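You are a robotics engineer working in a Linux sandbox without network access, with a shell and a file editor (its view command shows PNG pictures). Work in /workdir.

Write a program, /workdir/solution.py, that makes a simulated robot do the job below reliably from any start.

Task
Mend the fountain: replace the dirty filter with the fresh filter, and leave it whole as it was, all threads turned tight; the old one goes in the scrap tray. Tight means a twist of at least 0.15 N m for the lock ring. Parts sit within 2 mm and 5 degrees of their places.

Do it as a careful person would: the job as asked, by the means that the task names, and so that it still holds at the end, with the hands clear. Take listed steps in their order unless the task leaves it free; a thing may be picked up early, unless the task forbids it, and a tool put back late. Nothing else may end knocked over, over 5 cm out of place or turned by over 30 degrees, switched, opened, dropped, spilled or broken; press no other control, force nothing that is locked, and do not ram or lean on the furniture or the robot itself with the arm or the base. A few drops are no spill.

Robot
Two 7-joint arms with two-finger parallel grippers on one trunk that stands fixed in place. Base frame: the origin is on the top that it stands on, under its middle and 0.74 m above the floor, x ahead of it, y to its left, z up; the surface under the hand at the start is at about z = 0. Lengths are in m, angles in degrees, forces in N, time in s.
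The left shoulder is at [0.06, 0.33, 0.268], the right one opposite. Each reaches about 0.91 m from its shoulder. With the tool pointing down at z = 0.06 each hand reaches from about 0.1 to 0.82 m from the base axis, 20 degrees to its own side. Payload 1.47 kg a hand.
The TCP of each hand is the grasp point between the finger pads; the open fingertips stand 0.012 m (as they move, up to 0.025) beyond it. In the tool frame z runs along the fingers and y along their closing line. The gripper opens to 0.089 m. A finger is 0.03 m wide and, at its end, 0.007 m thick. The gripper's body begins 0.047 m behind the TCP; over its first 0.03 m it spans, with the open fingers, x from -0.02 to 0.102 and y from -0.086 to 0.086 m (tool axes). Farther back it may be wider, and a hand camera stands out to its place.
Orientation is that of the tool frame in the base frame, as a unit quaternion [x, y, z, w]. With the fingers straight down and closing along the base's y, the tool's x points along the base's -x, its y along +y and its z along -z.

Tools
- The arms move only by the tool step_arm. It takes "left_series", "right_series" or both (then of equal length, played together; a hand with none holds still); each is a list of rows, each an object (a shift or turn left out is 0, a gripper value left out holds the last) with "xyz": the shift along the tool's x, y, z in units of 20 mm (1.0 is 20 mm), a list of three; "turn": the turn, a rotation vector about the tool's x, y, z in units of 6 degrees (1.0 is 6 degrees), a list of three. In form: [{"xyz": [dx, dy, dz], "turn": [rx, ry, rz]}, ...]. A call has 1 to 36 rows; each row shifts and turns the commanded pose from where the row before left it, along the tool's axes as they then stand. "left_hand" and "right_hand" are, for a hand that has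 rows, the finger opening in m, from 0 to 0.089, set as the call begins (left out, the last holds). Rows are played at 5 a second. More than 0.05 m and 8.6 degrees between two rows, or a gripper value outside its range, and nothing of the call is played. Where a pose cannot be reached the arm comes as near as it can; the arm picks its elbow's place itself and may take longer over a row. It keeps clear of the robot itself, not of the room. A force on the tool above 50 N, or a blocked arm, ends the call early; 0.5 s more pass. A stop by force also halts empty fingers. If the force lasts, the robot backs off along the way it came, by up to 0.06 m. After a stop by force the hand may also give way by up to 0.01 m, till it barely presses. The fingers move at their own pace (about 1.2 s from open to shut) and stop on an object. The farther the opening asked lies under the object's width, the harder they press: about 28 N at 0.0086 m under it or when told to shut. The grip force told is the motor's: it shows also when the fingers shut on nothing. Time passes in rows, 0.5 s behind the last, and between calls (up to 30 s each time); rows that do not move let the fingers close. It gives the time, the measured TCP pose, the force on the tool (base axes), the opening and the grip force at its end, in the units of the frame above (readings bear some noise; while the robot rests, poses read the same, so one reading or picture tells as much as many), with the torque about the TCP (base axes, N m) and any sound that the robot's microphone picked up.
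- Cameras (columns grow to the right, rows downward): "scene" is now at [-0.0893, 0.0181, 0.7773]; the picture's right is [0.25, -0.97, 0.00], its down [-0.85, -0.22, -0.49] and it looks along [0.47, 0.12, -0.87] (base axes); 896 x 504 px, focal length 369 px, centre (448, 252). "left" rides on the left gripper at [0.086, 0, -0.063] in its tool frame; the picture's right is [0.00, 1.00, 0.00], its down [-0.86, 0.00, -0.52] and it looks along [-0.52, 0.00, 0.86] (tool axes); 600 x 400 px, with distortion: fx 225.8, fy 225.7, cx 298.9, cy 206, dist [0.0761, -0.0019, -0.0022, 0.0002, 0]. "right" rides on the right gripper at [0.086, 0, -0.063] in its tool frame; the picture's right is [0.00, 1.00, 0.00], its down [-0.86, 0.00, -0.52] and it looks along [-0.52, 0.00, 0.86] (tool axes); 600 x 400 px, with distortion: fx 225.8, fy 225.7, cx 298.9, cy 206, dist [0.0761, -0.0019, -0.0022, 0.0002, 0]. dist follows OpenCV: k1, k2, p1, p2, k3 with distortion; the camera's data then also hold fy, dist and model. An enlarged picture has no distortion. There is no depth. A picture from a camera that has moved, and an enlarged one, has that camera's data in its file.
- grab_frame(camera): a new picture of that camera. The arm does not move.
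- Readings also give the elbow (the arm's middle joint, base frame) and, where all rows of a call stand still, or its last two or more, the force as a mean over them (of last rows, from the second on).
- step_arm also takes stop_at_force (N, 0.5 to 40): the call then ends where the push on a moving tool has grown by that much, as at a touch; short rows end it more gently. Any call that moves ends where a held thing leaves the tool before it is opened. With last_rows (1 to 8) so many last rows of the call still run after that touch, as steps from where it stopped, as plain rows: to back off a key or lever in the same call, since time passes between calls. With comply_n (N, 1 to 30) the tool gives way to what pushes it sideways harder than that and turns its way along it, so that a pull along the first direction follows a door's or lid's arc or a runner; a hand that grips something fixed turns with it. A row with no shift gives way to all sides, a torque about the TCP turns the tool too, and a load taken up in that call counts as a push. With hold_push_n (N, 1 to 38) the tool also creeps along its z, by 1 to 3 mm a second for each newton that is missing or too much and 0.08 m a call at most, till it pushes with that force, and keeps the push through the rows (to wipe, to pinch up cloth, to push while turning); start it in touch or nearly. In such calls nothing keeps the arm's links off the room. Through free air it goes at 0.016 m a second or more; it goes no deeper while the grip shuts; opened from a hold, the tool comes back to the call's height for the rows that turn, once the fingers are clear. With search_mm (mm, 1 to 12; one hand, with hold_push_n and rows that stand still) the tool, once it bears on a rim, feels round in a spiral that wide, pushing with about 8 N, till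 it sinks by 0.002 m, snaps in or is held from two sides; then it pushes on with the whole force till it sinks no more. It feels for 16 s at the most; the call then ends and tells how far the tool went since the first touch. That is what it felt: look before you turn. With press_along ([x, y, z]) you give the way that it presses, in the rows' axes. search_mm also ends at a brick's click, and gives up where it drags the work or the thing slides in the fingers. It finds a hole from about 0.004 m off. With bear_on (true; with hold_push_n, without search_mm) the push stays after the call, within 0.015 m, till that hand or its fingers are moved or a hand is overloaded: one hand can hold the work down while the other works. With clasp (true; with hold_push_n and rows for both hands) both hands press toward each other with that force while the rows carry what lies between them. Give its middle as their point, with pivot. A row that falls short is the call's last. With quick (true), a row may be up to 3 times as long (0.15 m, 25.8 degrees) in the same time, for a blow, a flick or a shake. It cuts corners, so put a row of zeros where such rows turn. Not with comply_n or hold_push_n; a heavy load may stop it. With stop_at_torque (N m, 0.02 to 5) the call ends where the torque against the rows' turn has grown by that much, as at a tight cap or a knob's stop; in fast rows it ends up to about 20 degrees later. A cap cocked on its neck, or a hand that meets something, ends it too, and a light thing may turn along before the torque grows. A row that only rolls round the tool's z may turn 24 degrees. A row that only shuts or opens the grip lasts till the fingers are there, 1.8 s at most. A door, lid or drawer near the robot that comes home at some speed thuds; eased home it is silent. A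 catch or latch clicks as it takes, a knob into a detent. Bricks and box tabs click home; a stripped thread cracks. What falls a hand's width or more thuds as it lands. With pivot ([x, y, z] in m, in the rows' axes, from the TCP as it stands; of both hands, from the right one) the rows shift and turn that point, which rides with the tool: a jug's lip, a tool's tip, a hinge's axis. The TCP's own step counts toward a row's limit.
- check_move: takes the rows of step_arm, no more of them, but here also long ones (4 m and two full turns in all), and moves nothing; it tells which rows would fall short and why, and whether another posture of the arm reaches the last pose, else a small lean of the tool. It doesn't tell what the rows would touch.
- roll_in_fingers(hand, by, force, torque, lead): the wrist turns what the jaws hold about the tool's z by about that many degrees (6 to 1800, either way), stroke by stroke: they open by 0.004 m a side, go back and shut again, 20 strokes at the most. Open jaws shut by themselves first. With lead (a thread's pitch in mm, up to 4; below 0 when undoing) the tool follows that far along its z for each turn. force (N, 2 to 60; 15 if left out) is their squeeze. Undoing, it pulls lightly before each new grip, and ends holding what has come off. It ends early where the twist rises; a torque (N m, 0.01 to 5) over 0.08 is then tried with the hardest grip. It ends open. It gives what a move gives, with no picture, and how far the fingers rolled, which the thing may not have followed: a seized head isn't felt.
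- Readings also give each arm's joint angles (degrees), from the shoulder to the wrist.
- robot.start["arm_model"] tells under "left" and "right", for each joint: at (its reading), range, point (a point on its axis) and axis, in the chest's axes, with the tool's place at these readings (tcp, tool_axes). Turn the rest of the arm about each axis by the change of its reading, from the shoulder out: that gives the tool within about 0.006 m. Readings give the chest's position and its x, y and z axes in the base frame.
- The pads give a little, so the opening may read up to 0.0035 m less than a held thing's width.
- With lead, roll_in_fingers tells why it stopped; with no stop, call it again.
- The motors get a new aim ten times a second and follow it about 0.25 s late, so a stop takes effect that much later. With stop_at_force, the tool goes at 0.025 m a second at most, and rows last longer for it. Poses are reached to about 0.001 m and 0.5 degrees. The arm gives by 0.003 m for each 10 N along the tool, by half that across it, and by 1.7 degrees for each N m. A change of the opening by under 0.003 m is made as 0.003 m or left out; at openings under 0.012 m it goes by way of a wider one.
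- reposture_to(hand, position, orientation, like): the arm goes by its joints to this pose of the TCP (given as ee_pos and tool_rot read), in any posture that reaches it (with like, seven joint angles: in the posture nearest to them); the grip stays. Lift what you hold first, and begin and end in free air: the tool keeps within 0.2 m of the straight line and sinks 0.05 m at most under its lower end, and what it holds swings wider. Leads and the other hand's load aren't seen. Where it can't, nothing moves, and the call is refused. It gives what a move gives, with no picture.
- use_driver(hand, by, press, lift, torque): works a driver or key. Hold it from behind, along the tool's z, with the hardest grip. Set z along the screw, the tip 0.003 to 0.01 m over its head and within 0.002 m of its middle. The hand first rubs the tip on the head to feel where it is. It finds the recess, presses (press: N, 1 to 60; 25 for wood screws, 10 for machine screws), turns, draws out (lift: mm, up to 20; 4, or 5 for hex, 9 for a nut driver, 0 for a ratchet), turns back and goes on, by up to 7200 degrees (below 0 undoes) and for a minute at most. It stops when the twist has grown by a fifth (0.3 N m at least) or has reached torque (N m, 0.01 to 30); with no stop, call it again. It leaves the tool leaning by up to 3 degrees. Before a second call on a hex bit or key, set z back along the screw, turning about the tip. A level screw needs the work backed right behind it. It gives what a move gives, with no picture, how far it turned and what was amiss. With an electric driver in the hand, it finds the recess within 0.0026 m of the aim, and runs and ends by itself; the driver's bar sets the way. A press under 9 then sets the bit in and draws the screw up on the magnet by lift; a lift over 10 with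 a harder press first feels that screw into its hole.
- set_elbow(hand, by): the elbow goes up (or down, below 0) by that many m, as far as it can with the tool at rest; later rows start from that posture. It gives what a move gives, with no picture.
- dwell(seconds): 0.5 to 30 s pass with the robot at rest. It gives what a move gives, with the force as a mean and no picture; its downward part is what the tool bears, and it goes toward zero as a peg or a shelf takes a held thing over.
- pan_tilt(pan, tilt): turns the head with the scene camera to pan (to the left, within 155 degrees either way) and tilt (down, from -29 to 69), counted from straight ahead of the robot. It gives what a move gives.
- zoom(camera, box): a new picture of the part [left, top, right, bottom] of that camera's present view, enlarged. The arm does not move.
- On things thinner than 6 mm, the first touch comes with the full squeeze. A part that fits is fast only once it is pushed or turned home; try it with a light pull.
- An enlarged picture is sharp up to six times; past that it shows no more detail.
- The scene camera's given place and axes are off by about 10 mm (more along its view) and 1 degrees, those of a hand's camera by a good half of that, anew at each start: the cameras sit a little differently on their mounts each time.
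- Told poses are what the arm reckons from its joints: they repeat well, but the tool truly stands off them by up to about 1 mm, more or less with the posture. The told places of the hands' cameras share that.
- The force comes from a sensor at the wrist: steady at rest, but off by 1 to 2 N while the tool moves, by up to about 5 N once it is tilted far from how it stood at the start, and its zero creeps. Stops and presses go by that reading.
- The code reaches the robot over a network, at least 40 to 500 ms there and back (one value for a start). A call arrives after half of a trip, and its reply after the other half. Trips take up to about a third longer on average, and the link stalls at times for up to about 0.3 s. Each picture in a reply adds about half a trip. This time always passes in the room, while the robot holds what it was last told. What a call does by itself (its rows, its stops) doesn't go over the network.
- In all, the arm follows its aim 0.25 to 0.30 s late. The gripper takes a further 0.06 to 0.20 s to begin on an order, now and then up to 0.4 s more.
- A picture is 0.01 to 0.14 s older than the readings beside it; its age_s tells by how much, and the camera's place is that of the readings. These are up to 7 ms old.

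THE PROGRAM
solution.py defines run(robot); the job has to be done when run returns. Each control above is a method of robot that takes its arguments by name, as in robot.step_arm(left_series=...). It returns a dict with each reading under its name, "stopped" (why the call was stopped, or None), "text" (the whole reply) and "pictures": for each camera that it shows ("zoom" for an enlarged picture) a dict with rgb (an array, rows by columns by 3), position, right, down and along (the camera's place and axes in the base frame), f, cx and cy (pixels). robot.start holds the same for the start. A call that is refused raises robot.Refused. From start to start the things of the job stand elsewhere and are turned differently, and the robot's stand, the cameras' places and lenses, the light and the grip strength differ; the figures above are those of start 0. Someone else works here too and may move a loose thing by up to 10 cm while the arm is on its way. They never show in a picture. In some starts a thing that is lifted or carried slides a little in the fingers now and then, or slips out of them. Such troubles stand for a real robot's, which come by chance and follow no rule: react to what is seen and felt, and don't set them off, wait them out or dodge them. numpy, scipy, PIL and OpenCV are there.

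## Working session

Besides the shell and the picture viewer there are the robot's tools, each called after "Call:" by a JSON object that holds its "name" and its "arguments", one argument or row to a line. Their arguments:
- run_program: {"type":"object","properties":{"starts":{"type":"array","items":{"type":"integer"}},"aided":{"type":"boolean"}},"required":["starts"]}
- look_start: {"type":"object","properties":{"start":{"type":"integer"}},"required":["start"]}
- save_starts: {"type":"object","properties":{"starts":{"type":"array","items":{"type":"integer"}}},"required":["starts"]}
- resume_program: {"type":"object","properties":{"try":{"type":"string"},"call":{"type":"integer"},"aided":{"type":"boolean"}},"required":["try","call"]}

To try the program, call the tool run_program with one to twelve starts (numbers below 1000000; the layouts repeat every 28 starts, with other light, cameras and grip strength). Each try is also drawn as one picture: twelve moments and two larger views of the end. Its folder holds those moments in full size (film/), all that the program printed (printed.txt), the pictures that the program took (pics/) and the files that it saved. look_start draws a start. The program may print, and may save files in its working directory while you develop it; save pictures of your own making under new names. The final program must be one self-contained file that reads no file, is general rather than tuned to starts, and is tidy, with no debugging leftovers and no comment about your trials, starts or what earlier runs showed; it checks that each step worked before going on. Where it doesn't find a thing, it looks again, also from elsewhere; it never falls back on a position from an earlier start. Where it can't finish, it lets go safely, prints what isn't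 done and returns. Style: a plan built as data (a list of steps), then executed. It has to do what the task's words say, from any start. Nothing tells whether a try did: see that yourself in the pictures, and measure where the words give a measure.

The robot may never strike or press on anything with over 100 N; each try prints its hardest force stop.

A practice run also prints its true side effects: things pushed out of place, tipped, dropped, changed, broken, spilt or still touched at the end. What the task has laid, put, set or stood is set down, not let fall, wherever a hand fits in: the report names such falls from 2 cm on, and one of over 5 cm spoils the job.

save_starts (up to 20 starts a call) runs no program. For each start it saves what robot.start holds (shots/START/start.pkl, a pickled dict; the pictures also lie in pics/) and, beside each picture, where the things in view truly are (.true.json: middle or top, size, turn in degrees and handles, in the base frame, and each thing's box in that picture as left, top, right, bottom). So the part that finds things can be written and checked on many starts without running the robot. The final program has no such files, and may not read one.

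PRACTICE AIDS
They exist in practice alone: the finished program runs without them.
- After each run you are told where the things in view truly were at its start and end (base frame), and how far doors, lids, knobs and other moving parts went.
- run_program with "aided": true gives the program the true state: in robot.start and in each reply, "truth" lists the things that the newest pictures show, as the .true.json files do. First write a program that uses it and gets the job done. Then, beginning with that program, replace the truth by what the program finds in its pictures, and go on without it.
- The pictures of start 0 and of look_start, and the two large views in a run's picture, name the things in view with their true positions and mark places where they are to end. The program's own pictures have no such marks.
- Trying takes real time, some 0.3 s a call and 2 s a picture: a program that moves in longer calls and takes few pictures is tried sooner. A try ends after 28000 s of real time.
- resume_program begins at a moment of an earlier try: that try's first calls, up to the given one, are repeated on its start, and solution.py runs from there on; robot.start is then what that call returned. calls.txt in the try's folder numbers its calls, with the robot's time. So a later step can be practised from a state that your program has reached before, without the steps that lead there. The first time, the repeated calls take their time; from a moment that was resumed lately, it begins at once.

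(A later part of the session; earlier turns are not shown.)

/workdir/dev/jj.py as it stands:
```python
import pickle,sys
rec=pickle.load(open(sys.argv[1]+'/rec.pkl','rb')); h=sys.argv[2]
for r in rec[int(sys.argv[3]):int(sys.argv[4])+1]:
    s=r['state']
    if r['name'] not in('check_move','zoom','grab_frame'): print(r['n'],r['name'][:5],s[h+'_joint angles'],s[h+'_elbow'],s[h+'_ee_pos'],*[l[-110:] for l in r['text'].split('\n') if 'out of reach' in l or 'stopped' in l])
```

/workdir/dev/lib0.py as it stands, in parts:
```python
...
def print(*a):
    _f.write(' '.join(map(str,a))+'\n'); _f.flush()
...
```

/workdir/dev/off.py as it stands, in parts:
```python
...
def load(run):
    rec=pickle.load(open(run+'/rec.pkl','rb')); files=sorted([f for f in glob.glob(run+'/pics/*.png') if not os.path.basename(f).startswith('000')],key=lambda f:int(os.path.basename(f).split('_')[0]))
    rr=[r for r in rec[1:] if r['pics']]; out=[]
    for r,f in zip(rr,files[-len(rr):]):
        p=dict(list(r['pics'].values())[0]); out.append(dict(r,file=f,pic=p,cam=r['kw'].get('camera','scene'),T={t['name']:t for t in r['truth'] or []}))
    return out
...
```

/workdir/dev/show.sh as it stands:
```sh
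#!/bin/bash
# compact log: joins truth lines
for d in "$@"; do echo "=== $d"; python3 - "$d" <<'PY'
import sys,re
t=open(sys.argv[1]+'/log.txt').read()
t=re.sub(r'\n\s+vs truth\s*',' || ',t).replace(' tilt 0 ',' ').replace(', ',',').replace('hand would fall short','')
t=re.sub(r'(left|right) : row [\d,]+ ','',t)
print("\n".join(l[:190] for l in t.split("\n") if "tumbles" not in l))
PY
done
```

```bash
cd /workdir && python3 - <<'E'
import pickle
rec=pickle.load(open('runs/052_start98/rec.pkl','rb'))
for n in (208,210,214,216,217,237): print(n,rec[n]['n'],rec[n]['name'],rec[n]['text'][:1500],'\n')
E
python3 dev/jj.py runs/052_start98 right 150 172; python3 dev/jj.py runs/052_start98 left 150 160
```

```text
208 208 roll_in_fingers time: 511.7
left_ee_pos: [0.3352, 0.7231, 0.3991]
left_tool_rot: [0.867, 0.449, 0.194, -0.098]
left_contact_force: [0.5, 0.6, -0.2]
left_ft_torque: [-0.08, 0.06, 0.0]
left_width: 0.0888
left_grip_force: 0.1
left_joint angles: [-44.1, -18.9, -9.2, 116.7, -4.0, 56.8, 2.8]
left_elbow: [0.0209, 0.3041, 0.5619]
right_ee_pos: [0.1981, 0.1659, 0.1237]
right_tool_rot: [0.637, 0.771, 0.001, 0.002]
right_contact_force: [-0.1, -0.2, -0.2]
right_ft_torque: [0.04, -0.01, -0.02]
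right_width: 0.0329
right_grip_force: 27.8
right_joint angles: [39.7, 19.3, 37.3, 114.9, -15.4, 50.5, -15.5]
right_elbow: [0.1439, -0.2189, 0.5312]
chest position: [0.0, -0.0, 0.2682]
chest axes: [[1.0, 0.0, 0.0], [0.0, 1.0, 0.0], [0.0, 0.0, 1.0]]
head pan, tilt: [9.9, 66.1]
fingers rolled: -120.0
strokes: 2
stopped: it has come off its thread and is still held 

210 210 step_arm time: 514.8
left_ee_pos: [0.3352, 0.7231, 0.3991]
left_tool_rot: [0.867, 0.449, 0.194, -0.098]
left_contact_force: [0.5, 0.7, -0.2]
left_ft_torque: [-0.08, 0.07, 0.0]
left_width: 0.0888
left_grip_force: 0.0
left_joint angles: [-44.1, -18.8, -9.2, 116.7, -4.0, 56.8, 2.8]
left_elbow: [0.0209, 0.3041, 0.5619]
right_ee_pos: [0.1983, 0.1662, 0.1491]
right_tool_rot: [0.637, 0.771, 0.001, 0.002]
right_contact_force: [0.0, -0.3, -0.1]
right_ft_torque: [0.05, -0.01, -0.02]
right_width: 0.0329
right_grip_force: 28.0
right_joint angles: [38.8, 16.8, 38.4, 113.4, -13.1, 54.0, -17.1]
right_elbow: [0.1359, -0.227, 0.5371]
right hand out of reach, approached as far as the arm can: row 6 (row 6: the arm would meet the other arm; short by 0.004 m and 0.0 degrees)
right joints allow a turn about the tool's z of: [200.0, 0.0]
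chest position: [0.0, -0.0, 0.2682]
chest axes: [[1.0, 0.0, 0.0], [0.0, 1.0, 0.0], [0.0, 0.0, 1.0]]
head pan, tilt: [9.9, 66.1] 

214 214 step_arm time: 518.0
left_ee_pos: [0.3352, 0.7231, 0.3991]
left_tool_rot: [0.867, 0.449, 0.194, -0.098]
left_contact_force: [0.5, 0.5, -0.2]
left_ft_torque: [-0.07, 0.05, 0.01]
left_width: 0.0888
left_grip_force: 0.1
left_joint angles: [-44.1, -18.8, -9.2, 116.7, -4.0, 56.8, 2.8]
left_elbow: [0.0209, 0.3041, 0.5619]
right_ee_pos: [0.1982, 0.166, 0.1487]
right_tool_rot: [0.637, 0.771, 0.001, 0.002]
right_contact_force: [-0.2, -0.1, -0.1]
right_ft_torque: [0.02, -0.04, -0.02]
right_width: 0.0451
right_grip_force: 0.0
right_joint angles: [38.9, 16.9, 38.4, 113.4, -13.2, 54.0, -17.1]
right_elbow: [0.1359, -0.2271, 0.5359]
right hand out of reach, approached as far as the arm can: row 1 (row 1: the arm would meet the other arm; short by 0.006 m and 0.0 degrees)
right joints allow a turn about the tool's z of: [200.0, 0.0]
chest position: [0.0, -0.0, 0.2682]
chest axes: [[1.0, 0.0, 0.0], [0.0, 1.0, 0.0], [0.0, 0.0, 1.0]]
head pan, tilt: [9.9, 66.1] 

216 216 check_move every row is in reach 

217 217 step_arm time: 524.0
left_ee_pos: [0.3352, 0.7231, 0.3991]
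left_tool_rot: [0.867, 0.449, 0.194, -0.098]
left_contact_force: [0.4, 0.5, -0.2]
left_ft_torque: [-0.07, 0.05, 0.0]
left_width: 0.0888
left_grip_force: 0.0
left_joint angles: [-44.1, -18.9, -9.2, 116.7, -4.0, 56.8, 2.8]
left_elbow: [0.0209, 0.3041, 0.5619]
right_ee_pos: [0.1985, 0.1668, 0.2064]
right_tool_rot: [0.937, 0.349, 0.002, 0.0]
right_contact_force: [-0.1, -0.3, 0.0]
right_ft_torque: [0.05, -0.01, -0.02]
right_width: 0.0551
right_grip_force: 0.3
right_joint angles: [44.3, 11.4, 32.4, 108.6, -7.1, 61.9, 38.6]
right_elbow: [0.1131, -0.239, 0.547]
right joints allow a turn about the tool's z of: [140.0, -50.0]
chest position: [0.0, -0.0, 0.2682]
chest axes: [[1.0, 0.0, 0.0], [0.0, 1.0, 0.0], [0.0, 0.0, 1.0]]
head pan, tilt: [9.9, 66.1] 

237 237 step_arm time: 604.4
left_ee_pos: [0.3352, 0.7231, 0.3991]
left_tool_rot: [0.867, 0.449, 0.194, -0.098]
left_contact_force: [0.4, 0.6, -0.4]
left_ft_torque: [-0.06, 0.05, 0.01]
left_width: 0.0888
left_grip_force: 0.1
left_joint angles: [-44.1, -18.9, -9.2, 116.7, -4.0, 56.8, 2.8]
left_elbow: [0.0209, 0.3041, 0.5619]
right_ee_pos: [0.1979, 0.1641, 0.1513]
right_tool_rot: [0.639, 0.769, 0.002, 0.001]
right_contact_force: [0.2, -0.3, -0.2]
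right_ft_torque: [0.05, 0.03, -0.02]
right_width: 0.0333
right_grip_force: 27.8
right_joint angles: [37.6, 16.3, 39.5, 113.9, -12.9, 53.9, -16.8]
right_elbow: [0.1359, -0.23, 0.5379]
right hand out of reach, approached as far as the arm can: row 7 (row 7: the arm would meet the other arm; short by 0.004 m and 0.0 degrees)
right joints allow a turn about the tool's z of: [200.0, 0.0]
chest position: [0.0, -0.0, 0.2682]
chest axes: [[1.0, 0.0, 0.0], [0.0, 1.0, 0.0], [0.0, 0.0, 1.0]]
head pan, tilt: [9.9, 66.1] 

150 step_ [40.9, 11.0, 35.9, 107.6, -7.3, 63.4, 66.1] [0.1139, -0.2429, 0.5481] [0.1994, 0.1663, 0.218]
152 step_ [36.2, -14.1, 28.7, 152.2, 10.3, 40.3, 23.2] [0.024, -0.3248, 0.5629] [0.2113, -0.0196, 0.1068]
154 step_ [34.8, -7.0, 30.3, 154.1, 6.6, 31.8, 25.8] [0.053, -0.303, 0.5639] [0.2105, -0.0193, 0.0686]
155 step_ [33.3, 0.8, 30.6, 155.1, -1.1, 23.9, 31.4] [0.0861, -0.2809, 0.56] [0.2103, -0.0202, 0.0334] l changed by as much as was asked; the commanded pose now lies on the row's line, as far along as the tool got
156 step_ [33.3, 0.8, 30.6, 155.1, -1.1, 23.9, 31.4] [0.0869, -0.2811, 0.56] [0.2103, -0.0202, 0.0334]
157 step_ [35.9, -14.1, 28.8, 152.1, 10.9, 40.7, 22.0] [0.024, -0.325, 0.563] [0.2109, -0.0204, 0.107]
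160 step_ [40.4, 11.8, 36.6, 108.8, -8.2, 61.9, 39.4] [0.117, -0.2411, 0.546] [0.1992, 0.1659, 0.2058]
162 step_ [40.4, 11.8, 36.6, 108.9, -8.2, 61.7, 39.4] [0.117, -0.2411, 0.546] [0.1991, 0.1658, 0.2054]
163 step_ [42.5, 19.7, 34.0, 115.5, -14.1, 49.0, 43.9] [0.1431, -0.214, 0.5289] [0.1981, 0.1655, 0.1132]
164 step_ [42.5, 19.7, 34.0, 115.5, -14.1, 49.0, 43.9] [0.1431, -0.214, 0.5289] [0.1981, 0.1655, 0.1133]
165 step_ [42.8, 19.8, 33.8, 115.4, -14.7, 48.9, 44.0] [0.1428, -0.2129, 0.529] [0.1987, 0.1669, 0.1135]
166 step_ [42.6, 19.6, 33.9, 115.6, -14.7, 48.7, 43.9] [0.1431, -0.2139, 0.529] [0.1989, 0.1655, 0.1134]
167 step_ [42.6, 19.7, 33.9, 115.5, -14.3, 48.9, 43.9] [0.1431, -0.2139, 0.529] [0.1984, 0.1659, 0.1133]
168 step_ [42.6, 19.7, 33.9, 115.5, -14.3, 48.9, 43.9] [0.1431, -0.2139, 0.529] [0.1984, 0.1658, 0.1132]
169 step_ [51.2, 18.1, 24.5, 115.8, -9.6, 47.9, 100.9] [0.129, -0.21, 0.532] [0.1987, 0.1663, 0.1128]
170 step_ [51.2, 18.1, 24.5, 115.8, -9.6, 47.9, 100.8] [0.129, -0.21, 0.532] [0.1986, 0.1663, 0.1128]
171 roll_ [34.7, 22.1, 42.7, 115.1, -19.5, 50.0, -12.4] [0.16, -0.2181, 0.5251] [0.1986, 0.166, 0.1133]
172 step_ [34.7, 22.1, 42.7, 115.1, -19.5, 50.0, -12.4] [0.16, -0.2181, 0.5251] [0.1986, 0.166, 0.1133]
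150 step_ [-44.2, -18.8, -9.1, 116.7, -4.0, 56.8, 2.8] [0.0209, 0.3041, 0.5619] [0.3352, 0.7231, 0.3991]
152 step_ [-44.2, -18.8, -9.2, 116.7, -4.0, 56.8, 2.8] [0.0209, 0.3041, 0.5619] [0.3352, 0.7231, 0.3991]
154 step_ [-44.2, -18.9, -9.1, 116.7, -4.0, 56.8, 2.8] [0.0209, 0.3041, 0.5619] [0.3352, 0.7231, 0.3991]
155 step_ [-44.2, -18.8, -9.2, 116.7, -4.0, 56.8, 2.8] [0.0209, 0.3041, 0.5619] [0.3352, 0.7231, 0.3991] l changed by as much as was asked; the commanded pose now lies on the row's line, as far along as the tool got
156 step_ [-44.2, -18.8, -9.2, 116.7, -4.0, 56.8, 2.8] [0.0209, 0.3041, 0.5619] [0.3352, 0.7231, 0.3991]
157 step_ [-44.2, -18.8, -9.2, 116.7, -4.0, 56.8, 2.8] [0.0209, 0.3041, 0.5619] [0.3352, 0.7231, 0.3991]
160 step_ [-44.2, -18.9, -9.2, 116.7, -4.0, 56.8, 2.8] [0.0209, 0.3041, 0.5619] [0.3352, 0.7232, 0.3991]
```

View /workdir/runs/052_start98/film.png

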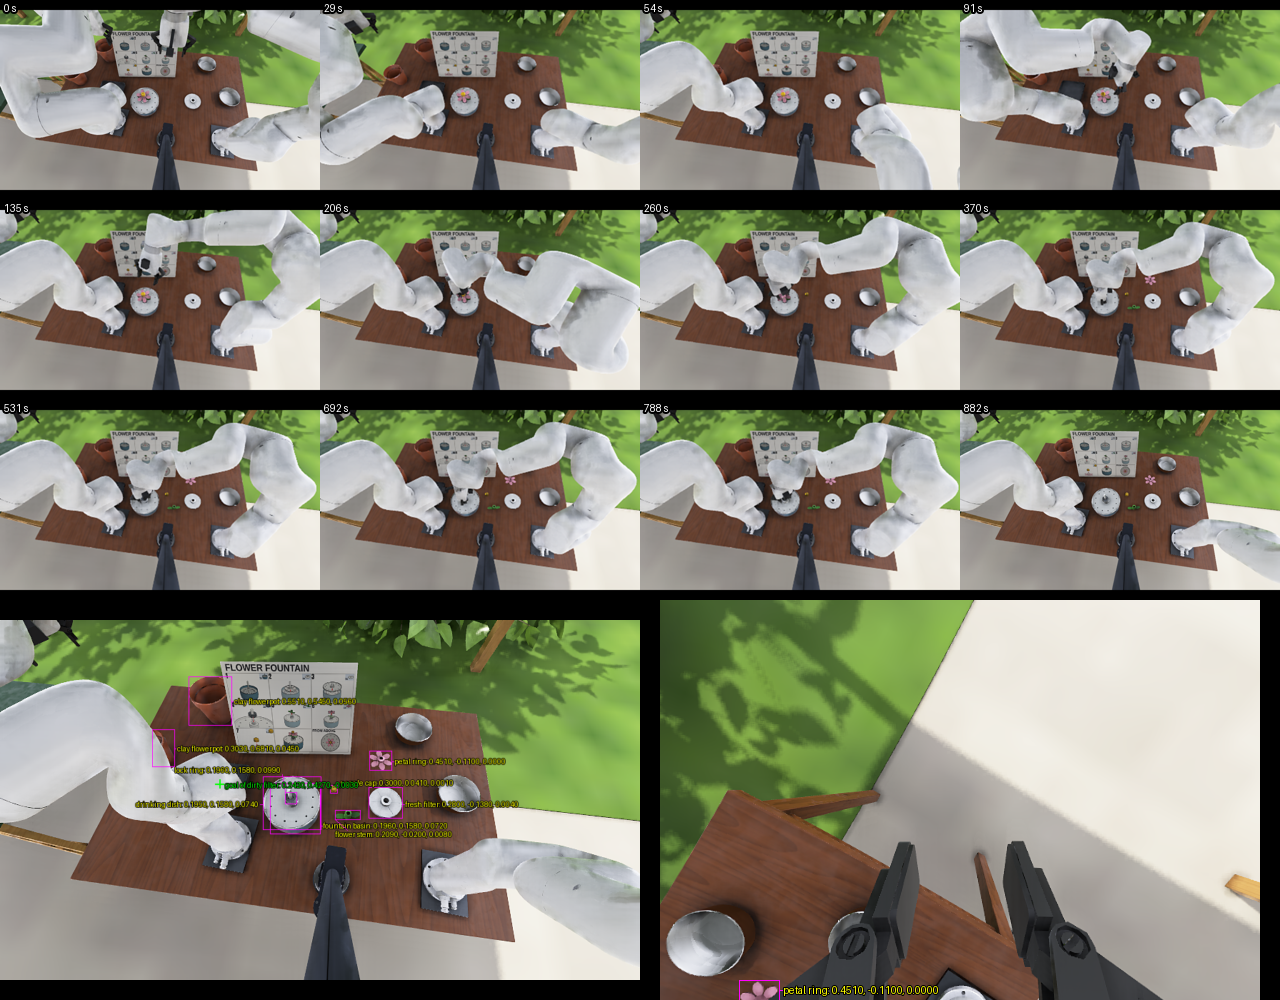

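```bash
cd /workdir && dev/show.sh runs/052_start79 | sed -n '/put back the lock/,$p' | cut -c1-170 | head -110
```

```text
[321] t=731.6 13 put back the lock ring
  holds lock ring [('r',1.2,-180)] 130
  measure lock ring 0.73 0 || [0.2,-0.2,0.7]  [324]
  seized 0.0339 [-0.7,0.4,-0.3] [0.3,-0.1,0.0]
  load right lock ring 0.72 0.7 [-0.1,-0.1,-0.1] [-0.1,-0.0,-0.0] || [-0.1,0.0,0.3]  [331]
  fountain 0.83 || [-0.1,-0.8,0.7] -30 [331] || [-0.1,-0.1,0.7] 0 [331]
INJECT lock ring [0.318,0.2469,0.1729] off post 0.001 [332]
   truth lock ring [319.0,247.0,104.0] y-72.0 t0;
TROUBLE [335] the lock ring slipped out of the fingers pop
  holds lock ring [('r',1.0,-116)] 44
  fountain 0.83 || [-0.3,-0.4,0.7] -30 [341] || [-0.2,0.5,0.7] 0 [341]
  on post lock ring 0.56 True [-0.1,-0.0,5.7] 0.1 || [-0.3,0.4,0.4]  [341]
  seized 0.0333 [0.2,-0.1,-0.5] [1.6,-2.3,-0.4]
TROUBLE [401] the lock ring slipped out of the fingers pop
  holds lock ring [('r',1.0,-116)] 44
  fountain 0.85 || [0.2,-0.7,0.5] 0 [408] || [0.1,-0.0,0.5] -27 [408]
  on post lock ring 0.58 True [-0.0,-0.1,5.8] 0.2 || [0.1,-0.1,0.3]  [408]
  seized 0.0329 [0.3,0.3,-0.6] [1.1,-0.5,0.0]
  rolled 1 it has come off its thread and is still held -120.0 [-0.5,-1.2,6.5]
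  load right lock ring 0.71 0.73 [-0.2,-0.0,-0.0] [0.0,0.1,0.0] || [0.7,1.9,1.5]  tilt 1 [426]
  fountain 0.82 || [0.5,0.6,0.7] 30 [426] || [0.1,0.8,0.7] -22 [426]
  lowered True 5.3 [1.2,0.6,0.4]
  load right lock ring 0.47 0.42 [-0.1,-0.0,-0.0] [0.0,0.1,-0.0] || [0.5,1.6,1.1]  [429]
  STOPPED [430] stopped in row 3 (right hand): it sank and bears again,or is held from two sides; the commanded pose is now the measured one
  lowered False 0.7 [1.3,0.8,-2.1]
  fountain 0.84 || [0.1,0.0,0.4] 30 [434] || [0.0,0.7,0.4] -22 [434]
  on post lock ring 0.55 True [-0.0,-0.0,5.8] 0.1 || [0.0,0.7,0.1]  [434]
[434] t=1206.9 14 tighten the lock ring
  holds lock ring [('r',0.9,-115)] 44
  fountain 0.84 || [0.0,-0.1,0.4] 0 [437] || [0.0,0.5,0.4] -22 [437]
  on post lock ring 0.58 True [-0.0,-0.0,5.8] 0.1 || [-0.0,0.5,0.1]  [437]
  seized 0.0333 [0.1,0.1,-0.1] [-0.5,0.4,0.2]
  rolled 9 the twist at the wrist rose to the torque asked for 10.0 [-0.1,-0.0,-5.5]
  fountain 0.87 || [0.3,-0.3,0.4] 0 [483] || [-0.1,0.3,0.4] -22 [483]
  on post lock ring 0.67 True [0.1,-0.0,-0.4] 0.1 || [-0.0,0.3,0.0]  [483]
[483] t=1370.0 15 put back the flower stem
  holds flower stem [('l',0.6,171)] 23
  measure flower stem 0.79 0 || [0.5,-0.0,0.7] 0 [490]
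  seized 0.0206 [-0.7,0.1,0.3] [0.2,0.0,-0.7]
  load left flower stem 0.72 0.74 [-0.1,0.2,-0.0] [0.1,0.1,-0.2] || [-0.1,-0.1,0.5] 0 [498]
  fountain 0.82 || [0.3,-0.2,0.4] 0 [498] || [0.4,0.1,0.4] -22 [498]
  lowered False 2.2 [0.4,-0.3,-1.0]
  fountain 0.74 || [0.3,-0.0,0.4] 0 [505] || [0.3,0.2,0.4] -22 [505]
  on post flower stem 0.75 True [0.1,-0.1,-0.6] 0.6 || [0.3,0.1,-0.2] 0 [505]
[505] t=1415.3 16 put back the petal ring
  holds petal ring [('l',0.8,-74)] 46
  measure petal ring 0.88 0 || [-0.1,-0.4,0.2] 0 [509]
  seized 0.0252 [-0.2,0.3,0.3] [0.2,-0.2,-0.9]
INJECT petal ring [0.4204,0.3987,0.2194] off post 0.185 [515]
  HEARD thud [516]
   truth petal ring [361.0,379.0,5.0] y-112.0 t180;
TROUBLE [518] the petal ring slipped out of the fingers popthud
  search petal ring scene 0.54
  measure petal ring 0.78 180 || [0.1,-1.1,0.2] -6 tilt 180 [525]
  holds petal ring [('l',19.2,127)] 1
  measure petal ring 0.87 0 || [-0.2,-0.2,12.0] 0 tilt 180 [533]
  holds petal ring [('l',3.5,-97)] 36
  check left [0.3609,0.3788,0.0284] -97 7 (row 2: the arm would meet the robot's body; short by 0.0 m and 8.0 degrees; another posture of the arm reaches the last pose)
  check left [0.3609,0.3788,0.0284] -97 7 (row 2: the arm would meet the robot's body; short by 0.0 m and 8.0 degrees; another posture of the arm reaches the last pose)
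  check left [0.3609,0.3788,0.0284] -127 7 (row 3: the arm would meet the robot's body; short by 0.001 m and 31.0 degrees; another posture of the arm reaches the last pos
  check left [0.3609,0.3788,0.0284] -127 7 (row 3: the arm would meet the robot's body; short by 0.001 m and 31.0 degrees; another posture of the arm reaches the last pos
  check left [0.3609,0.3788,0.0284] -67 7 (row 2: the arm would meet the robot's body; short by 0.0 m and 19.0 degrees; another posture of the arm reaches the last pose)
  check left [0.3609,0.3788,0.0284] -67 7 (row 2: the arm would meet the robot's body; short by 0.0 m and 19.0 degrees; another posture of the arm reaches the last pose)
  measure petal ring 0.85 180 || [-0.5,0.0,-0.6] -3 tilt 180 [546]
  holds petal ring [('l',18.8,128)] 1
  measure petal ring 0.85 0 || [-0.1,-0.2,12.0] 0 tilt 180 [553]
  holds petal ring [('l',3.5,-97)] 36
  check left [0.361,0.3788,0.0284] -97 7 (row 2: the arm would meet the robot's body; short by 0.0 m and 4.0 degrees; another posture of the arm reaches the last pose)
  check left [0.361,0.3788,0.0284] -97 7 (row 2: the arm would meet the robot's body; short by 0.0 m and 4.0 degrees; another posture of the arm reaches the last pose)
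  check left [0.361,0.3788,0.0284] -127 7 (row 2: the arm would meet the robot's body; short by 0.0 m and 8.0 degrees; another posture of the arm reaches the last pose)
  check left [0.361,0.3788,0.0284] -127 7 (row 2: the arm would meet the robot's body; short by 0.0 m and 8.0 degrees; another posture of the arm reaches the last pose)
  check left [0.361,0.3788,0.0284] -67 7 (row 2: the arm would meet the robot's body; short by 0.0 m and 14.0 degrees; another posture of the arm reaches the last pose)
  check left [0.361,0.3788,0.0284] -67 7 (row 2: the arm would meet the robot's body; short by 0.0 m and 14.0 degrees; another posture of the arm reaches the last pose)
  measure petal ring 0.84 180 || [-0.4,-0.1,-0.8] 5 tilt 180 [566]
TROUBLE [566] the petal ring does not stay where it is seen popthud
  holds petal ring [('l',18.8,128)] 1
  measure petal ring 0.87 0 || [-0.3,-0.2,11.9] 0 tilt 180 [577]
  holds petal ring [('l',3.5,-97)] 36
  check left [0.3607,0.3788,0.0284] -97 7 (row 2: the arm would meet the robot's body; short by 0.0 m and 4.0 degrees; another posture of the arm reaches the last pose)
  check left [0.3607,0.3788,0.0284] -97 7 (row 2: the arm would meet the robot's body; short by 0.0 m and 4.0 degrees; another posture of the arm reaches the last pose)
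  check left [0.3607,0.3788,0.0284] -127 7 (row 2: the arm would meet the robot's body; short by 0.0 m and 4.0 degrees; another posture of the arm reaches the last pose)
  check left [0.3607,0.3788,0.0284] -127 7 (row 2: the arm would meet the robot's body; short by 0.0 m and 4.0 degrees; another posture of the arm reaches the last pose)
  check left [0.3607,0.3788,0.0284] -67 7 (row 2: the arm would meet the robot's body; short by 0.0 m and 14.0 degrees; another posture of the arm reaches the last pose)
  check left [0.3607,0.3788,0.0284] -67 7 (row 2: the arm would meet the robot's body; short by 0.0 m and 14.0 degrees; another posture of the arm reaches the last pose)
  measure petal ring 0.84 180 || [-0.5,-0.1,-0.4] 0 tilt 180 [590]
  holds petal ring [('l',18.7,128)] 1
  measure petal ring 0.85 1 || [-0.3,-0.3,11.9] 0 tilt 180 [597]
  holds petal ring [('l',3.5,-97)] 36
  check left [0.3608,0.3786,0.0284] -97 7 (row 2: the arm would meet the robot's body; short by 0.0 m and 4.0 degrees; another posture of the arm reaches the last pose)
  check left [0.3608,0.3786,0.0284] -97 7 (row 2: the arm would meet the robot's body; short by 0.0 m and 4.0 degrees; another posture of the arm reaches the last pose)
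  check left [0.3608,0.3786,0.0284] -127 7 (row 2: the arm would meet the robot's body; short by 0.0 m and 4.0 degrees; another posture of the arm reaches the last pose)
  check left [0.3608,0.3786,0.0284] -127 7 (row 2: the arm would meet the robot's body; short by 0.0 m and 4.0 degrees; another posture of the arm reaches the last pose)
  check left [0.3608,0.3786,0.0284] -67 7 (row 2: the arm would meet the robot's body; short by 0.0 m and 13.0 degrees; another posture of the arm reaches the last pose)
  check left [0.3608,0.3786,0.0284] -67 7 (row 2: the arm would meet the robot's body; short by 0.0 m and 13.0 degrees; another posture of the arm reaches the last pose)
  measure petal ring 0.85 180 || [-0.4,0.1,-0.5] 23 tilt 180 [610]
TROUBLE [610] the petal ring does not stay where it is seen popthud
  holds petal ring [('l',18.7,128)] 1
  measure petal ring 0.85 179 || [-0.3,-0.3,-0.8] 22 tilt 180 [621]
TROUBLE [623] something is in the way of the petal ring popthud
  holds petal ring [('l',19.3,128)] 1
  measure petal ring 0.85 179 || [-0.3,-0.4,-0.8] -17 tilt 180 [632]
TROUBLE [634] something is in the way of the petal ring popthud
  holds petal ring [('l',19.2,128)] 1
  measure petal ring 0.85 1 || [-0.4,-0.3,11.9] 0 tilt 180 [643]
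  holds petal ring [('l',3.5,-97)] 36
  check left [0.3607,0.3787,0.0284] -97 7 (row 2: the arm would meet the robot's body; short by 0.0 m and 4.0 degrees; another posture of the arm reaches the last pose)
  check left [0.3607,0.3787,0.0284] -97 7 (row 2: the arm would meet the robot's body; short by 0.0 m and 4.0 degrees; another posture of the arm reaches the last pose)
  check left [0.3607,0.3787,0.0284] -127 7 (row 2: the arm would meet the robot's body; short by 0.0 m and 8.0 degrees; another posture of the arm reaches the last pose)
  check left [0.3607,0.3787,0.0284] -127 7 (row 2: the arm would meet the robot's body; short by 0.0 m and 8.0 degrees; another posture of the arm reaches the last pose)
  check left [0.3607,0.3787,0.0284] -67 7 (row 2: the arm would meet the robot's body; short by 0.0 m and 14.0 degrees; another posture of the arm reaches the last pose)
```

```bash
cd /workdir && for s in 99 100; do dev/show.sh runs/052_start$s | sed -n '/10 put the dirty/,$p' | cut -c1-170 | head -34; done;  dev/show.sh runs/052_start95 | sed -n '/put back the flower/,$p' | cut -c1-170 | head -30
```

```text
[358] t=844.3 10 put the dirty filter in the scrap tray
  holds dirty filter [('l',1.7,127)] 23
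  fountain 0.81 || [0.2,0.6,0.9] 0 [362] || [0.2,0.4,0.9] 0 [362]
  on post dirty filter 0.83 True [0.2,0.1,0.6] 0.2 || [0.4,0.5,1.4] 0 [362]
  seized 0.0328 [0.6,-0.8,0.1] [-0.4,-0.2,0.2]
INJECT dirty filter [0.2754,0.1207,0.2123] off post 0.001 [369]
   truth dirty filter [306.0,174.0,74.0] y69.0 t150;
TROUBLE [372] the dirty filter slipped out of the fingers popthud
  search dirty filter scene 0.58
  measure dirty filter 0.42 31 || [-1.7,-3.6,5.4] 14 tilt 150 [379]
  search dirty filter scene 0.25
  search dirty filter left 0.28
  search dirty filter left 0.25
  search dirty filter left 0.63
  measure dirty filter 0.56 3 || [-7.0,-338.9,-44.3] 20 tilt 150 [387]
  holds dirty filter [('l',2.3,134)] 21
  check left [0.3005,-0.1668,0.0565] 134 7 (row 5: the arm is stretched; short by 0.048 m and 5.0 degrees; another posture of the arm reaches the last pose)
  measure dirty filter 0.15 64 || [14.5,-360.2,-13.6] 14 tilt 150 [393]
  search dirty filter left 0.3
  search dirty filter left 0.26
  check left [0.3353,0.7232,0.398] -125 8 (row 1: joint 3 at its end (1 is at the shoulder); short by 0.064 m and 0.0 degrees; another posture of the arm reaches the last
  search dirty filter scene 0.57
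  measure dirty filter 0.45 31 || [-1.6,-3.6,5.2] -11 tilt 150 [403]
  search dirty filter scene 0.23
  search dirty filter left 0.27
  search dirty filter left 0.25
  search dirty filter left 0.69
  measure dirty filter 0.57 3 || [-6.9,-339.3,-43.6] 19 tilt 150 [411]
  holds dirty filter [('l',2.3,133)] 21
  check left [0.3005,-0.1671,0.0571] 133 7 (row 5: the arm is stretched; short by 0.05 m and 5.0 degrees; another posture of the arm reaches the last pose)
  measure dirty filter 0.18 69 || [17.4,-363.4,-15.5] 8 tilt 150 [416]
  search dirty filter left 0.28
  search dirty filter left 0.27
  check left [0.3353,0.7232,0.398] -125 8 (row 1: the arm is stretched; short by 0.066 m and 0.0 degrees; another posture of the arm reaches the last pose)
[235] t=555.5 10 put the dirty filter in the scrap tray
  holds dirty filter [('l',1.3,119)] 14
  fountain 0.81 || [-0.4,0.1,0.1] -1 [238] || [-0.4,-0.1,0.1] 0 [238]
  on post dirty filter 0.85 True [0.1,-0.0,0.6] 0.3 || [-0.3,-0.1,0.7] -1 [238]
  seized 0.0326 [0.4,-1.1,0.5] [0.8,0.7,-0.1]
INJECT dirty filter [0.3056,0.2022,0.312] off post 0.001 [244]
  HEARD thud [245]
   truth dirty filter [412.0,291.0,8.0] y162.0 t177;
TROUBLE [247] the dirty filter slipped out of the fingers popthud
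  search dirty filter scene 0.58
  measure dirty filter 0.41 44 || [-309.4,-413.8,48.6] 29 tilt 177 [254]
  search dirty filter scene 0.39
  measure dirty filter 0.24 43 || [-122.5,-118.4,93.2] 2 tilt 177 [255]
  search dirty filter left 0.24
  search dirty filter left 0.19
  search dirty filter left 0.69
  measure dirty filter 0.51 3 || [0.4,0.9,3.5] 25 tilt 177 [263]
  search dirty filter left 0.39
  measure dirty filter 0.45 1 || [-101.1,-85.6,54.1] 24 tilt 177 [264]
  search dirty filter left 0.48
  measure dirty filter 0.46 55 || [-270.8,-413.4,30.0] 27 tilt 177 [269]
  search dirty filter left 0.4
  measure dirty filter 0.44 1 || [-103.2,-93.6,56.5] 1 tilt 177 [270]
  search dirty filter left 0.66
  measure dirty filter 0.48 8 || [1.1,0.2,3.5] -11 tilt 177 [274]
  search dirty filter left 0.65
  measure dirty filter 0.65 2 || [-273.2,-410.8,22.2] 29 tilt 177 [275]
  holds dirty filter [('l',2.2,146)] 13
  measure dirty filter 0.18 48 || [-248.6,-422.6,45.2] -12 tilt 177 [279]
  search dirty filter left 0.45
  measure dirty filter 0.41 15 || [-282.2,-69.3,13.7] -17 tilt 177 [281]
  search dirty filter left 0.28
  search dirty filter scene 0.58
  measure dirty filter 0.42 44 || [-309.9,-414.4,48.2] 29 tilt 177 [287]
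[458] t=1180.1 15 put back the flower stem
  holds flower stem [('l',1.0,168)] 23
  measure flower stem 0.75 0 || [-0.0,-0.1,0.3] 0 [466]
  seized 0.0207 [0.2,-0.2,-0.6] [-0.4,0.4,0.4]
INJECT flower stem [0.4352,0.3669,0.2097] off post 0.284 [472]
  HEARD thud [473]
   truth flower stem [516.0,400.0,16.0] y140.0 t133;
TROUBLE [475] the flower stem slipped out of the fingers popthudthudthud
  search flower stem scene 0.0
  search flower stem left 0.41
  measure flower stem 0.35 173 || [-6.4,-4.8,0.6] 0 tilt 133 [489]
  search flower stem left 0.34
  measure flower stem 0.27 155 || [4.3,0.8,3.6] -87 tilt 133 [494]
  search flower stem left 0.47
  measure flower stem 0.38 92 || [0.7,0.2,-2.8] -88 tilt 133 [498]
  search flower stem left 0.43
  measure flower stem 0.09 5 || [-24.3,20.4,-2.5] -20 tilt 133 [507]
  search flower stem right 0.39
  measure flower stem 0.19 27 || [-13.9,-31.1,0.2] -79 tilt 133 [528]
TROUBLE [542] the flower stem is not to be seen popthudthudthud
  search flower stem scene 0.0
  search flower stem left 0.43
  measure flower stem 0.38 93 || [-3.4,2.8,-9.6] -4 tilt 133 [553]
  search flower stem left 0.44
  measure flower stem 0.19 158 || [10.3,7.1,2.2] -89 tilt 133 [558]
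  search flower stem left 0.48
  measure flower stem 0.53 134 || [-0.1,-3.1,4.3] -58 tilt 133 [562]
  search flower stem left 0.4
  measure flower stem 0.1 15 || [-14.0,7.6,0.7] -5 tilt 133 [571]
TROUBLE [607] the flower stem is not to be seen popthudthudthud
```

```bash
cd /workdir && dev/show.sh runs/052_start82 | sed -n '/8 unscrew the lock/,/9 take off/p;/13 put back the lock/,/15 put back/p' | cut -c1-190 | head -70; python3 dev/rec.py runs/052_start79 341 402 basin "lock ring" | grep -v "^[0-9]* step" | cut -c1-220
```

```text
[184] t=329.2 8 unscrew the lock ring
  holds lock ring [('r',4.5,156)] 36
  check right [0.0824,0.1741,0.1193] 156 4 (row 2: the arm would meet the other arm; short by 0.03 m and 0.0 degrees; another posture of the arm reaches the last pose)
  check right [0.0824,0.1741,0.1193] -159 5 (row 3: the arm would meet the other arm; short by 0.063 m and 19.0 degrees; another posture of the arm reaches the last pose)
  fountain 0.83 || [-0.5,-0.0,0.2] 29 [189] || [-0.4,-0.2,0.2] -1 [189]
  on post lock ring 0.52 True [-0.0,0.0,-0.3] 0.2 || [-0.5,-0.2,-0.2]  [189]
  seized 0.0332 [0.1,0.5,0.1] [0.4,-0.4,0.8]
TROUBLE [195] the right arm did not get through pop
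  holds lock ring [('r',4.2,152)] 36
  check right [0.0826,0.1738,0.1192] 152 5 (row 5: the arm would meet the other arm; short by 0.092 m and 0.0 degrees; another posture of the arm reaches the last pose)
  check right [0.0826,0.1738,0.1192] -163 6 (row 4: the arm would meet the other arm; short by 0.005 m and 43.0 degrees; another posture of the arm reaches the last pose)
  fountain 0.83 || [-0.7,0.1,0.1] -1 [206] || [-0.6,-0.1,0.1] -1 [206]
  on post lock ring 0.61 True [0.1,0.0,-0.2] 0.1 || [-0.6,-0.1,-0.1]  [206]
  seized 0.0332 [0.2,-0.1,0.2] [1.5,-0.1,0.7]
  rolled 9 it has come off its thread and is still held -120.0 [-0.4,0.3,16.5]
  load right lock ring 0.7 0.08 [-0.0,-0.1,4.8] [-0.1,-0.3,0.0] || [-0.6,-0.0,0.3]  [257]
  set down True [-0.6,0.5,0.3] [0.21,0.04,-0.0021]
  measure lock ring 0.74 0 || [-0.4,-0.2,0.2]  [262]
[262] t=551.3 9 take off the drinking dish
[392] t=867.9 13 put back the lock ring
  holds lock ring [('l',3.3,-165)] 118
  measure lock ring 0.74 0 || [-0.1,0.2,0.2]  [395]
  seized 0.0328 [0.0,0.2,-0.4] [0.3,-0.6,0.1]
  load left lock ring 0.71 0.68 [-0.0,0.0,-0.0] [0.0,-0.0,-0.0] || [-0.4,-0.0,0.5]  [404]
  fountain 0.84 || [0.2,-0.3,0.4] 29 [404] || [0.1,-0.0,0.4] -1 [404]
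  lowered True 3.7 [0.0,-0.4,-0.4]
  load left lock ring 0.5 0.47 [-0.1,0.4,-0.0] [0.2,0.1,-0.0] || [-0.3,0.7,0.0]  tilt 1 [407]
  fountain 0.79 || [0.0,-0.3,0.2] -1 [410] || [-0.0,-0.2,0.2] -1 [410]
  on post lock ring 0.58 True [0.1,-0.0,6.0] 0.1 || [0.0,-0.2,0.2]  [410]
[410] t=898.8 14 tighten the lock ring
  holds lock ring [('l',5.1,96)] 36
  fountain 0.8 || [0.0,-0.1,0.3] -1 [413] || [-0.1,0.1,0.3] -1 [413]
  on post lock ring 0.56 True [-0.0,-0.0,5.9] 0.2 || [-0.1,0.1,0.2]  [413]
  seized 0.0328 [0.4,-0.2,0.0] [0.8,-0.7,0.1]
  rolled 7 the arm has no room for the strokes 63.0 [0.2,0.3,-5.3]
  fountain 0.81 || [0.1,-0.1,0.3] 30 [451] || [-0.1,0.2,0.3] 0 [451]
  on post lock ring 0.53 True [0.0,0.0,0.2] 0.1 || [-0.0,0.3,-0.5]  [451]
TROUBLE [451] the lock ring is not tight on its seat popthud
  holds lock ring [('l',5.4,96)] 36
  fountain 0.81 || [-0.1,-0.3,0.4] 30 [458] || [-0.3,0.0,0.4] 0 [458]
  on post lock ring 0.54 True [0.1,-0.0,0.3] 0.1 || [-0.2,0.0,-0.4]  [458]
  seized 0.0332 [0.3,-0.2,-0.8] [2.4,-0.1,0.6]
  rolled 1 the twist at the wrist rose to the torque asked for 62.0 [0.1,-0.2,-1.7]
  fountain 0.81 || [-0.1,-0.4,0.5] -1 [472] || [-0.3,-0.2,0.5] -1 [472]
  on post lock ring 0.53 True [0.0,-0.0,-0.2] 0.1 || [-0.3,-0.2,0.3]  [472]
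[472] t=1085.1 15 put back the flower stem
341 zoom r basin 319.0,247.0,78.0 y-56.0 t0 ring 319.0,247.0,104.0 y-72.0 t0
348 roll_ r by=-120 lead=-2 p 319.5,246.6,126.4 z 0.00,0.00,-1.00 yaw -55.3 F 0.3,-0.1,-0.6 T 0.00,0.03,0.00 w50.0  
352 roll_ r by=-120 lead=-2 p 319.3,247.3,127.0 z 0.00,0.00,-1.00 yaw -54.8 F 0.3,0.1,-0.4 T -0.02,0.03,-0.02 w49.3  
356 roll_ r by=-120 lead=-2 p 319.1,247.3,127.7 z -0.00,0.00,-1.00 yaw -52.7 F 0.1,0.1,-0.4 T -0.01,0.01,-0.02 w49.3  
360 roll_ r by=-120 lead=-2 p 318.6,248.2,128.4 z -0.00,0.00,-1.00 yaw -55.0 F 0.2,0.0,-0.4 T -0.02,0.01,-0.01 w49.3  
364 roll_ r by=-120 lead=-2 p 319.2,246.9,128.9 z 0.01,-0.00,-1.00 yaw -55.3 F 0.0,0.0,-0.5 T -0.01,-0.01,-0.02 w49.3  
368 roll_ r by=-120 lead=-2 p 319.3,246.8,129.2 z 0.00,0.01,-1.00 yaw -55.9 F 0.2,-0.1,-0.5 T -0.01,0.03,-0.01 w50.0  
372 roll_ r by=-120 lead=-2 p 318.7,247.7,129.9 z 0.00,-0.00,-1.00 yaw -55.3 F 0.3,-0.1,-0.4 T 0.01,0.03,-0.01 w50.0  
376 roll_ r by=-120 lead=-2 p 318.6,247.6,130.2 z 0.00,-0.00,-1.00 yaw -56.1 F 0.4,-0.3,-0.4 T 0.02,0.04,-0.01 w50.0  
380 roll_ r by=-120 lead=-2 p 318.5,248.2,131.0 z -0.00,-0.00,-1.00 yaw -55.2 F 0.5,-0.2,-0.4 T 0.01,0.06,-0.01 w50.0  
385 roll_ r by=-120 lead=-2 p 318.8,247.6,131.3 z 0.01,-0.00,-1.00 yaw -55.8 F 0.4,-0.2,-0.4 T 0.03,0.06,-0.01 w50.0  
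389 roll_ r by=-120 lead=-2 p 319.0,247.0,132.4 z -0.00,-0.00,-1.00 yaw -55.9 F 0.5,-0.2,-0.5 T 0.01,0.06,-0.01 w50.0  
393 roll_ r by=-120 lead=-2 p 318.7,248.1,133.1 z -0.00,-0.00,-1.00 yaw -55.8 F 0.6,-0.2,-0.4 T 0.02,0.08,-0.01 w50.0  
397 roll_ r by=-120 lead=-2 p 317.2,248.5,139.8 z -0.00,0.00,-1.00 yaw -54.6 F 0.6,-0.1,-0.3 T 0.01,0.09,0.00 w49.7  
401 roll_ r by=-120 lead=-2 p 318.4,247.1,140.2 z -0.00,-0.00,-1.00 yaw -54.8 F 0.5,-0.1,-0.4 T 0.00,0.06,0.00 w19.6  
402 grab_ l basin 318.0,247.0,78.0 y-29.0 t0 ring 318.0,247.0,104.0 y-43.0 t0
```

```bash
cd /workdir && cat src/d_vision.py
```

```text
# ---------------------------------------------------------------- seeing

# How far a fit may stray from its guess: shifts in mm and turns, in the base axes.
FREE = (10, 10, 10, 8, 8, 20)
LYING = (10, 10, 1, 0.5, 0.5, 20)
FALLEN = (10, 10, 2, 8, 8, 20)
STRUNG = (0.7, 0.7, 3, 2, 2, 20)
CENTRED = (1, 1, 0.01, 0.01, 0.01, 0.01)
HELD = (0.5, 0.5, 0.5, 0.7, 0.7, 2)
SLID = (2, 2, 2, 4, 4, 4)


def told_pose(picture):
    pose = np.eye(4)
    pose[:3] = np.transpose([picture[key] for key in ("right", "down", "along", "position")])
    return pose


def lens_of(picture):
    matrix = np.array([[picture["f"], 0, picture["cx"]], [0, picture["f"], picture["cy"]], [0, 0, 1]])
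    return matrix, np.array(picture.get("dist", np.zeros(5)), float)


class View:
    """An undistorted picture with its camera's pose, its edges, and the shapes that block it."""

    def __init__(self, picture, camera, blockers):
        self.focal, self.centre = picture["f"], np.array([picture["cx"], picture["cy"]])
        self.told, self.camera, self.blockers = told_pose(picture), camera, blockers
        self.rgb = cv2.GaussianBlur(cv2.undistort(picture["rgb"], *lens_of(picture)).astype(np.float32), (0, 0), 1.0)
        slope = (cv2.Scharr(self.rgb, -1, 1, 0) + 1j * cv2.Scharr(self.rgb, -1, 0, 1)) / 32
        self.power, self.grain = (np.abs(slope) ** 2).sum(2), (slope ** 2).sum(2)
        self.noise = max(6 * np.median(self.power), 4.0)

    @property
    def pose(self):
        return self.told @ self.camera.error

    @property
    def eye(self):
        return self.pose[:3, 3]

    def behind(self, shape, pose):
        view = copy(self)
        view.blockers = self.blockers + [Group([shape], pose)]
        return view

    def past_load(self):
        arm = self.camera.arm
        return self.behind(arm.load.shape, arm.load_pose) if arm and arm.load else self

    def project(self, points):
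        local = (points - self.eye) @ self.pose[:3, :3]
        return self.centre + self.focal * local[..., :2] / local[..., 2:].clip(1e-3)

    def shows(self, points):
        pixels = self.project(points)
        seen = ((pixels > 3) & (pixels < np.array(self.rgb.shape[1::-1]) - 4)).all(1)
        for blocker in self.blockers:
            seen &= ~blocker.hides(points, self.eye)
        return seen

    def hues(self):
        red, green, blue = np.moveaxis(self.rgb + 4, 2, 0)
        return np.log(red / green), np.log(green / blue), green

    def mask(self, colour):
        return np.all([(low < value) & (value < high) for value, (low, high) in zip(self.hues(), colour)], 0)

    def bare_table(self):
        """The pixels in wide, plain stretches of wood. Clay pots are a little redder than the wood around them."""
        wood, redness = ndimage.binary_erosion(ndimage.binary_closing(self.mask(WOOD)), iterations=2), self.hues()[0]
        if wood.any():
            clay = ndimage.binary_opening(redness > np.percentile(redness[wood], 75) + 0.1, iterations=2)
            wood &= ~ndimage.maximum_filter(clay, 11)
        stretch = ndimage.label(ndimage.binary_erosion(wood & (self.power < (0.065 * self.rgb[..., 1]) ** 2)))[0]
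        wide = (stretch > 0) & (np.bincount(stretch.ravel())[stretch] > 1000)
        return wood & ndimage.binary_closing(wide, iterations=5)

    def edges(self, shape, pose):
        """The points and directions of a shape's visible edges."""
        points, ways = map(np.concatenate, zip(*Group([shape], pose).edges(self.eye)))
        seen = self.behind(shape, pose).shows(points)
        return points[seen], ways[seen]

    def across(self, points, ways):
        """The pixels of edge points, and the directions across their edges."""
        pixels = self.project(points)
        return pixels, unit(self.project(points + 1e-4 * ways) - pixels)[..., ::-1] * (1, -1)

    def match(self, pixels, normals, width):
        """How far the picture's nearest edge lies from each pixel, and how clear it is."""
        steps = np.linspace(-2.5, 2.5, 21) * width
        grain = sample(self.grain, pixels[:, None] + steps[:, None] * normals[:, None])
        strength = (grain * (normals @ (1, -1j))[:, None] ** 2).real.clip(0)
        weight = (strength if width < 2 else np.sqrt(strength * self.noise)) * np.exp(-0.5 * (steps / width) ** 2)
        peak = weight.max(1)
        return weight ** 2 @ steps / ((weight ** 2).sum(1) + 1e-9), peak / (peak + self.noise)

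    def refine(self, shape, pose, slack, widths=(0.002, 0.001, 0.0005, 0.0003)):
        """Pull a shape's edges onto the picture's. Gives the share of them that match, and the pose."""
        moved = np.zeros(6)
        stiffness = np.array([*np.array(slack[:3]) / 1000, *np.radians(slack[3:])]) ** -2.0
        for width in widths:
            points, ways = self.edges(shape, pose)
            if len(points) < 20:
                return 0.0, pose
            reach = max(1.2, width * self.focal / length(points.mean(0) - self.eye))
            for _ in range(5):
                pixels, normals = self.across(points, ways)
                gap, trust = self.match(pixels, normals, reach)
                by_shift = ((self.project(points + 1e-5 * np.eye(3)[:, None]) - pixels) * normals).sum(2).T / 1e-5
                slope = np.hstack([by_shift, np.cross(points - pose[:3, 3], by_shift)])
                weighted = slope.T * trust / (reach ** 2 + 2 * gap ** 2) / 10
                step = np.linalg.solve(weighted @ slope + np.diag(stiffness), weighted @ gap - moved * stiffness)
                change = shift(*step[:3]) @ about(pose[:3, 3], turn(*np.degrees(step[3:])))
                moved, pose, points, ways = moved + step, change @ pose, carry(change, points), ways @ change[:3, :3].T
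        grain = sample(self.grain, pixels) * (normals @ (1, -1j)) ** 2
        matches = trust * (np.abs(gap) < reach) * (np.abs(np.angle(grain)) < 0.6)
        by_direction = np.linalg.eigvals(np.linalg.pinv(normals.T @ normals) @ (normals.T * matches) @ normals).real
        return float(min(matches.mean(), 1.5 * by_direction.min())), pose

    def fit(self, shape, guesses, offsets, slack, step=0.002):
        """The best fit of a shape, from each of the guesses shifted by each of the offsets."""
        blur = max(0.8, 0.5 * step * self.focal / length(guesses[0][:3, 3] - self.eye))
        field = ndimage.gaussian_filter(self.grain / (self.power + self.noise), blur)
        rough = []
        for guess in guesses:
            points, ways = self.edges(shape, guess)
            if len(points) >= 20:
                stride = len(points) // 150 + 1
                pixels, normals = self.across(points[::stride] + offsets[:, None], ways[::stride])
                scores = (sample(field, pixels) * (normals @ (1, -1j)) ** 2).real.mean(1)
                rough.append((scores.max(), shift(*offsets[scores.argmax()]) @ guess))
        fits = [self.refine(shape, pose, slack) for _, pose in sorted(rough, key=first_of)[-3:]]
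        return max(fits, key=first_of, default=(0.0, guesses[0]))

    def has_colour(self, thing, pose):
        """Whether about the thing's hue is at a pose, at any brightness."""
        points = carry(pose, thing.shape.faces)
        pixels = self.project(points[self.shows(points)])
        return len(pixels) < 4 or sample(self.mask(np.add(thing.colour[:2], (-0.04, 0.04))), pixels).mean() > 0.45

    def patches(self, thing, z):
        """Places at a height where the thing's colour fills a patch of its size, the likeliest first."""
        cells = ground(0.004, z)
        mask = sample(self.mask(thing.colour), self.project(cells))
        inner, outer = thing.patch / 0.004, 1.2 * thing.patch / 0.004 + 3
        out = length(np.moveaxis(np.indices((2 * int(outer) + 1,) * 2), 0, 2) - int(outer))
        disc, border = out <= inner, (out > 1.1 * inner + 1) & (out <= outer)
        score = cv2.filter2D(mask, -1, disc / disc.sum() - border / border.sum())
        while score.max() > 0.35:
            spot = cells[np.unravel_index(score.argmax(), score.shape)]
            if self.shows(spot + circle(thing.radius, 0)[0]).mean() > 0.65:
                yield spot
            score[length(cells - spot) < thing.patch + 0.02] = 0


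def sample(image, pixels):
    return ndimage.map_coordinates(image, [pixels[..., 1], pixels[..., 0]], np.result_type(image, float), order=1)


def ground(step, z=0.0):
    """A grid of points over all that the arms can reach."""
    x, y = np.mgrid[-0.3:0.85:step, -0.95:0.95:step]
    return np.stack([x, y, np.full_like(x, z)], -1)


def spread(reach, step=0.002, axes=np.eye(3)[:2]):
    """Offsets that fill a disc in the plane of two axes."""
    marks = step * np.arange(-round(reach / step), round(reach / step) + 1)
    return np.array([pair for pair in product(marks, marks) if np.hypot(*pair) <= reach + step / 2]) @ axes


def spins(thing, pose):
    """The pose at all the turns about its axis that look different."""
    return pose @ turns(5 if thing.radius > 0.05 else 10, thing.period or 1)


class Camera:
    def __init__(self, rig, name, arm=None):
        picture = rig.robot.start["pictures"][name]
        self.rig, self.name, self.arm = rig, name, arm
        self.lens, self.size = lens_of(picture), np.array(picture["rgb"].shape[1::-1])
        self.mount = inverse(self.carrier) @ told_pose(picture)
        self.error = np.eye(4)

    @property
    def carrier(self):
        return self.arm.pose if self.arm else np.eye(4)

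    def view(self, picture):
        blockers = [Group([fingers(self.arm.opening)], self.arm.pose)] if self.arm else []
        return View(picture, self, blockers)

    def wide(self):
        return self.view(self.rig.call("grab_frame", camera=self.name)["pictures"][self.name])

    def close_up(self, points):
        """An enlarged view that takes in the points."""
        local = carry(inverse(self.carrier @ self.mount @ self.error), points)
        rays = (local / local[:, 2:].clip(0.01)).clip((-1.5, -1.5, 1), (1.5, 1.5, 1))
        pixels = cv2.projectPoints(rays, np.zeros(3), np.zeros(3), *self.lens)[0][:, 0].clip(0, self.size)
        half = self.size / 2 * np.clip((np.ptp(pixels, axis=0) / self.size).max(), 1 / 6, 1)
        middle = ((pixels.min(0) + pixels.max(0)) / 2).clip(half, self.size - half)
        box = np.concatenate([middle - half, middle + half]).round().tolist()
        return self.view(self.rig.call("zoom", camera=self.name, box=box)["pictures"]["zoom"])
```

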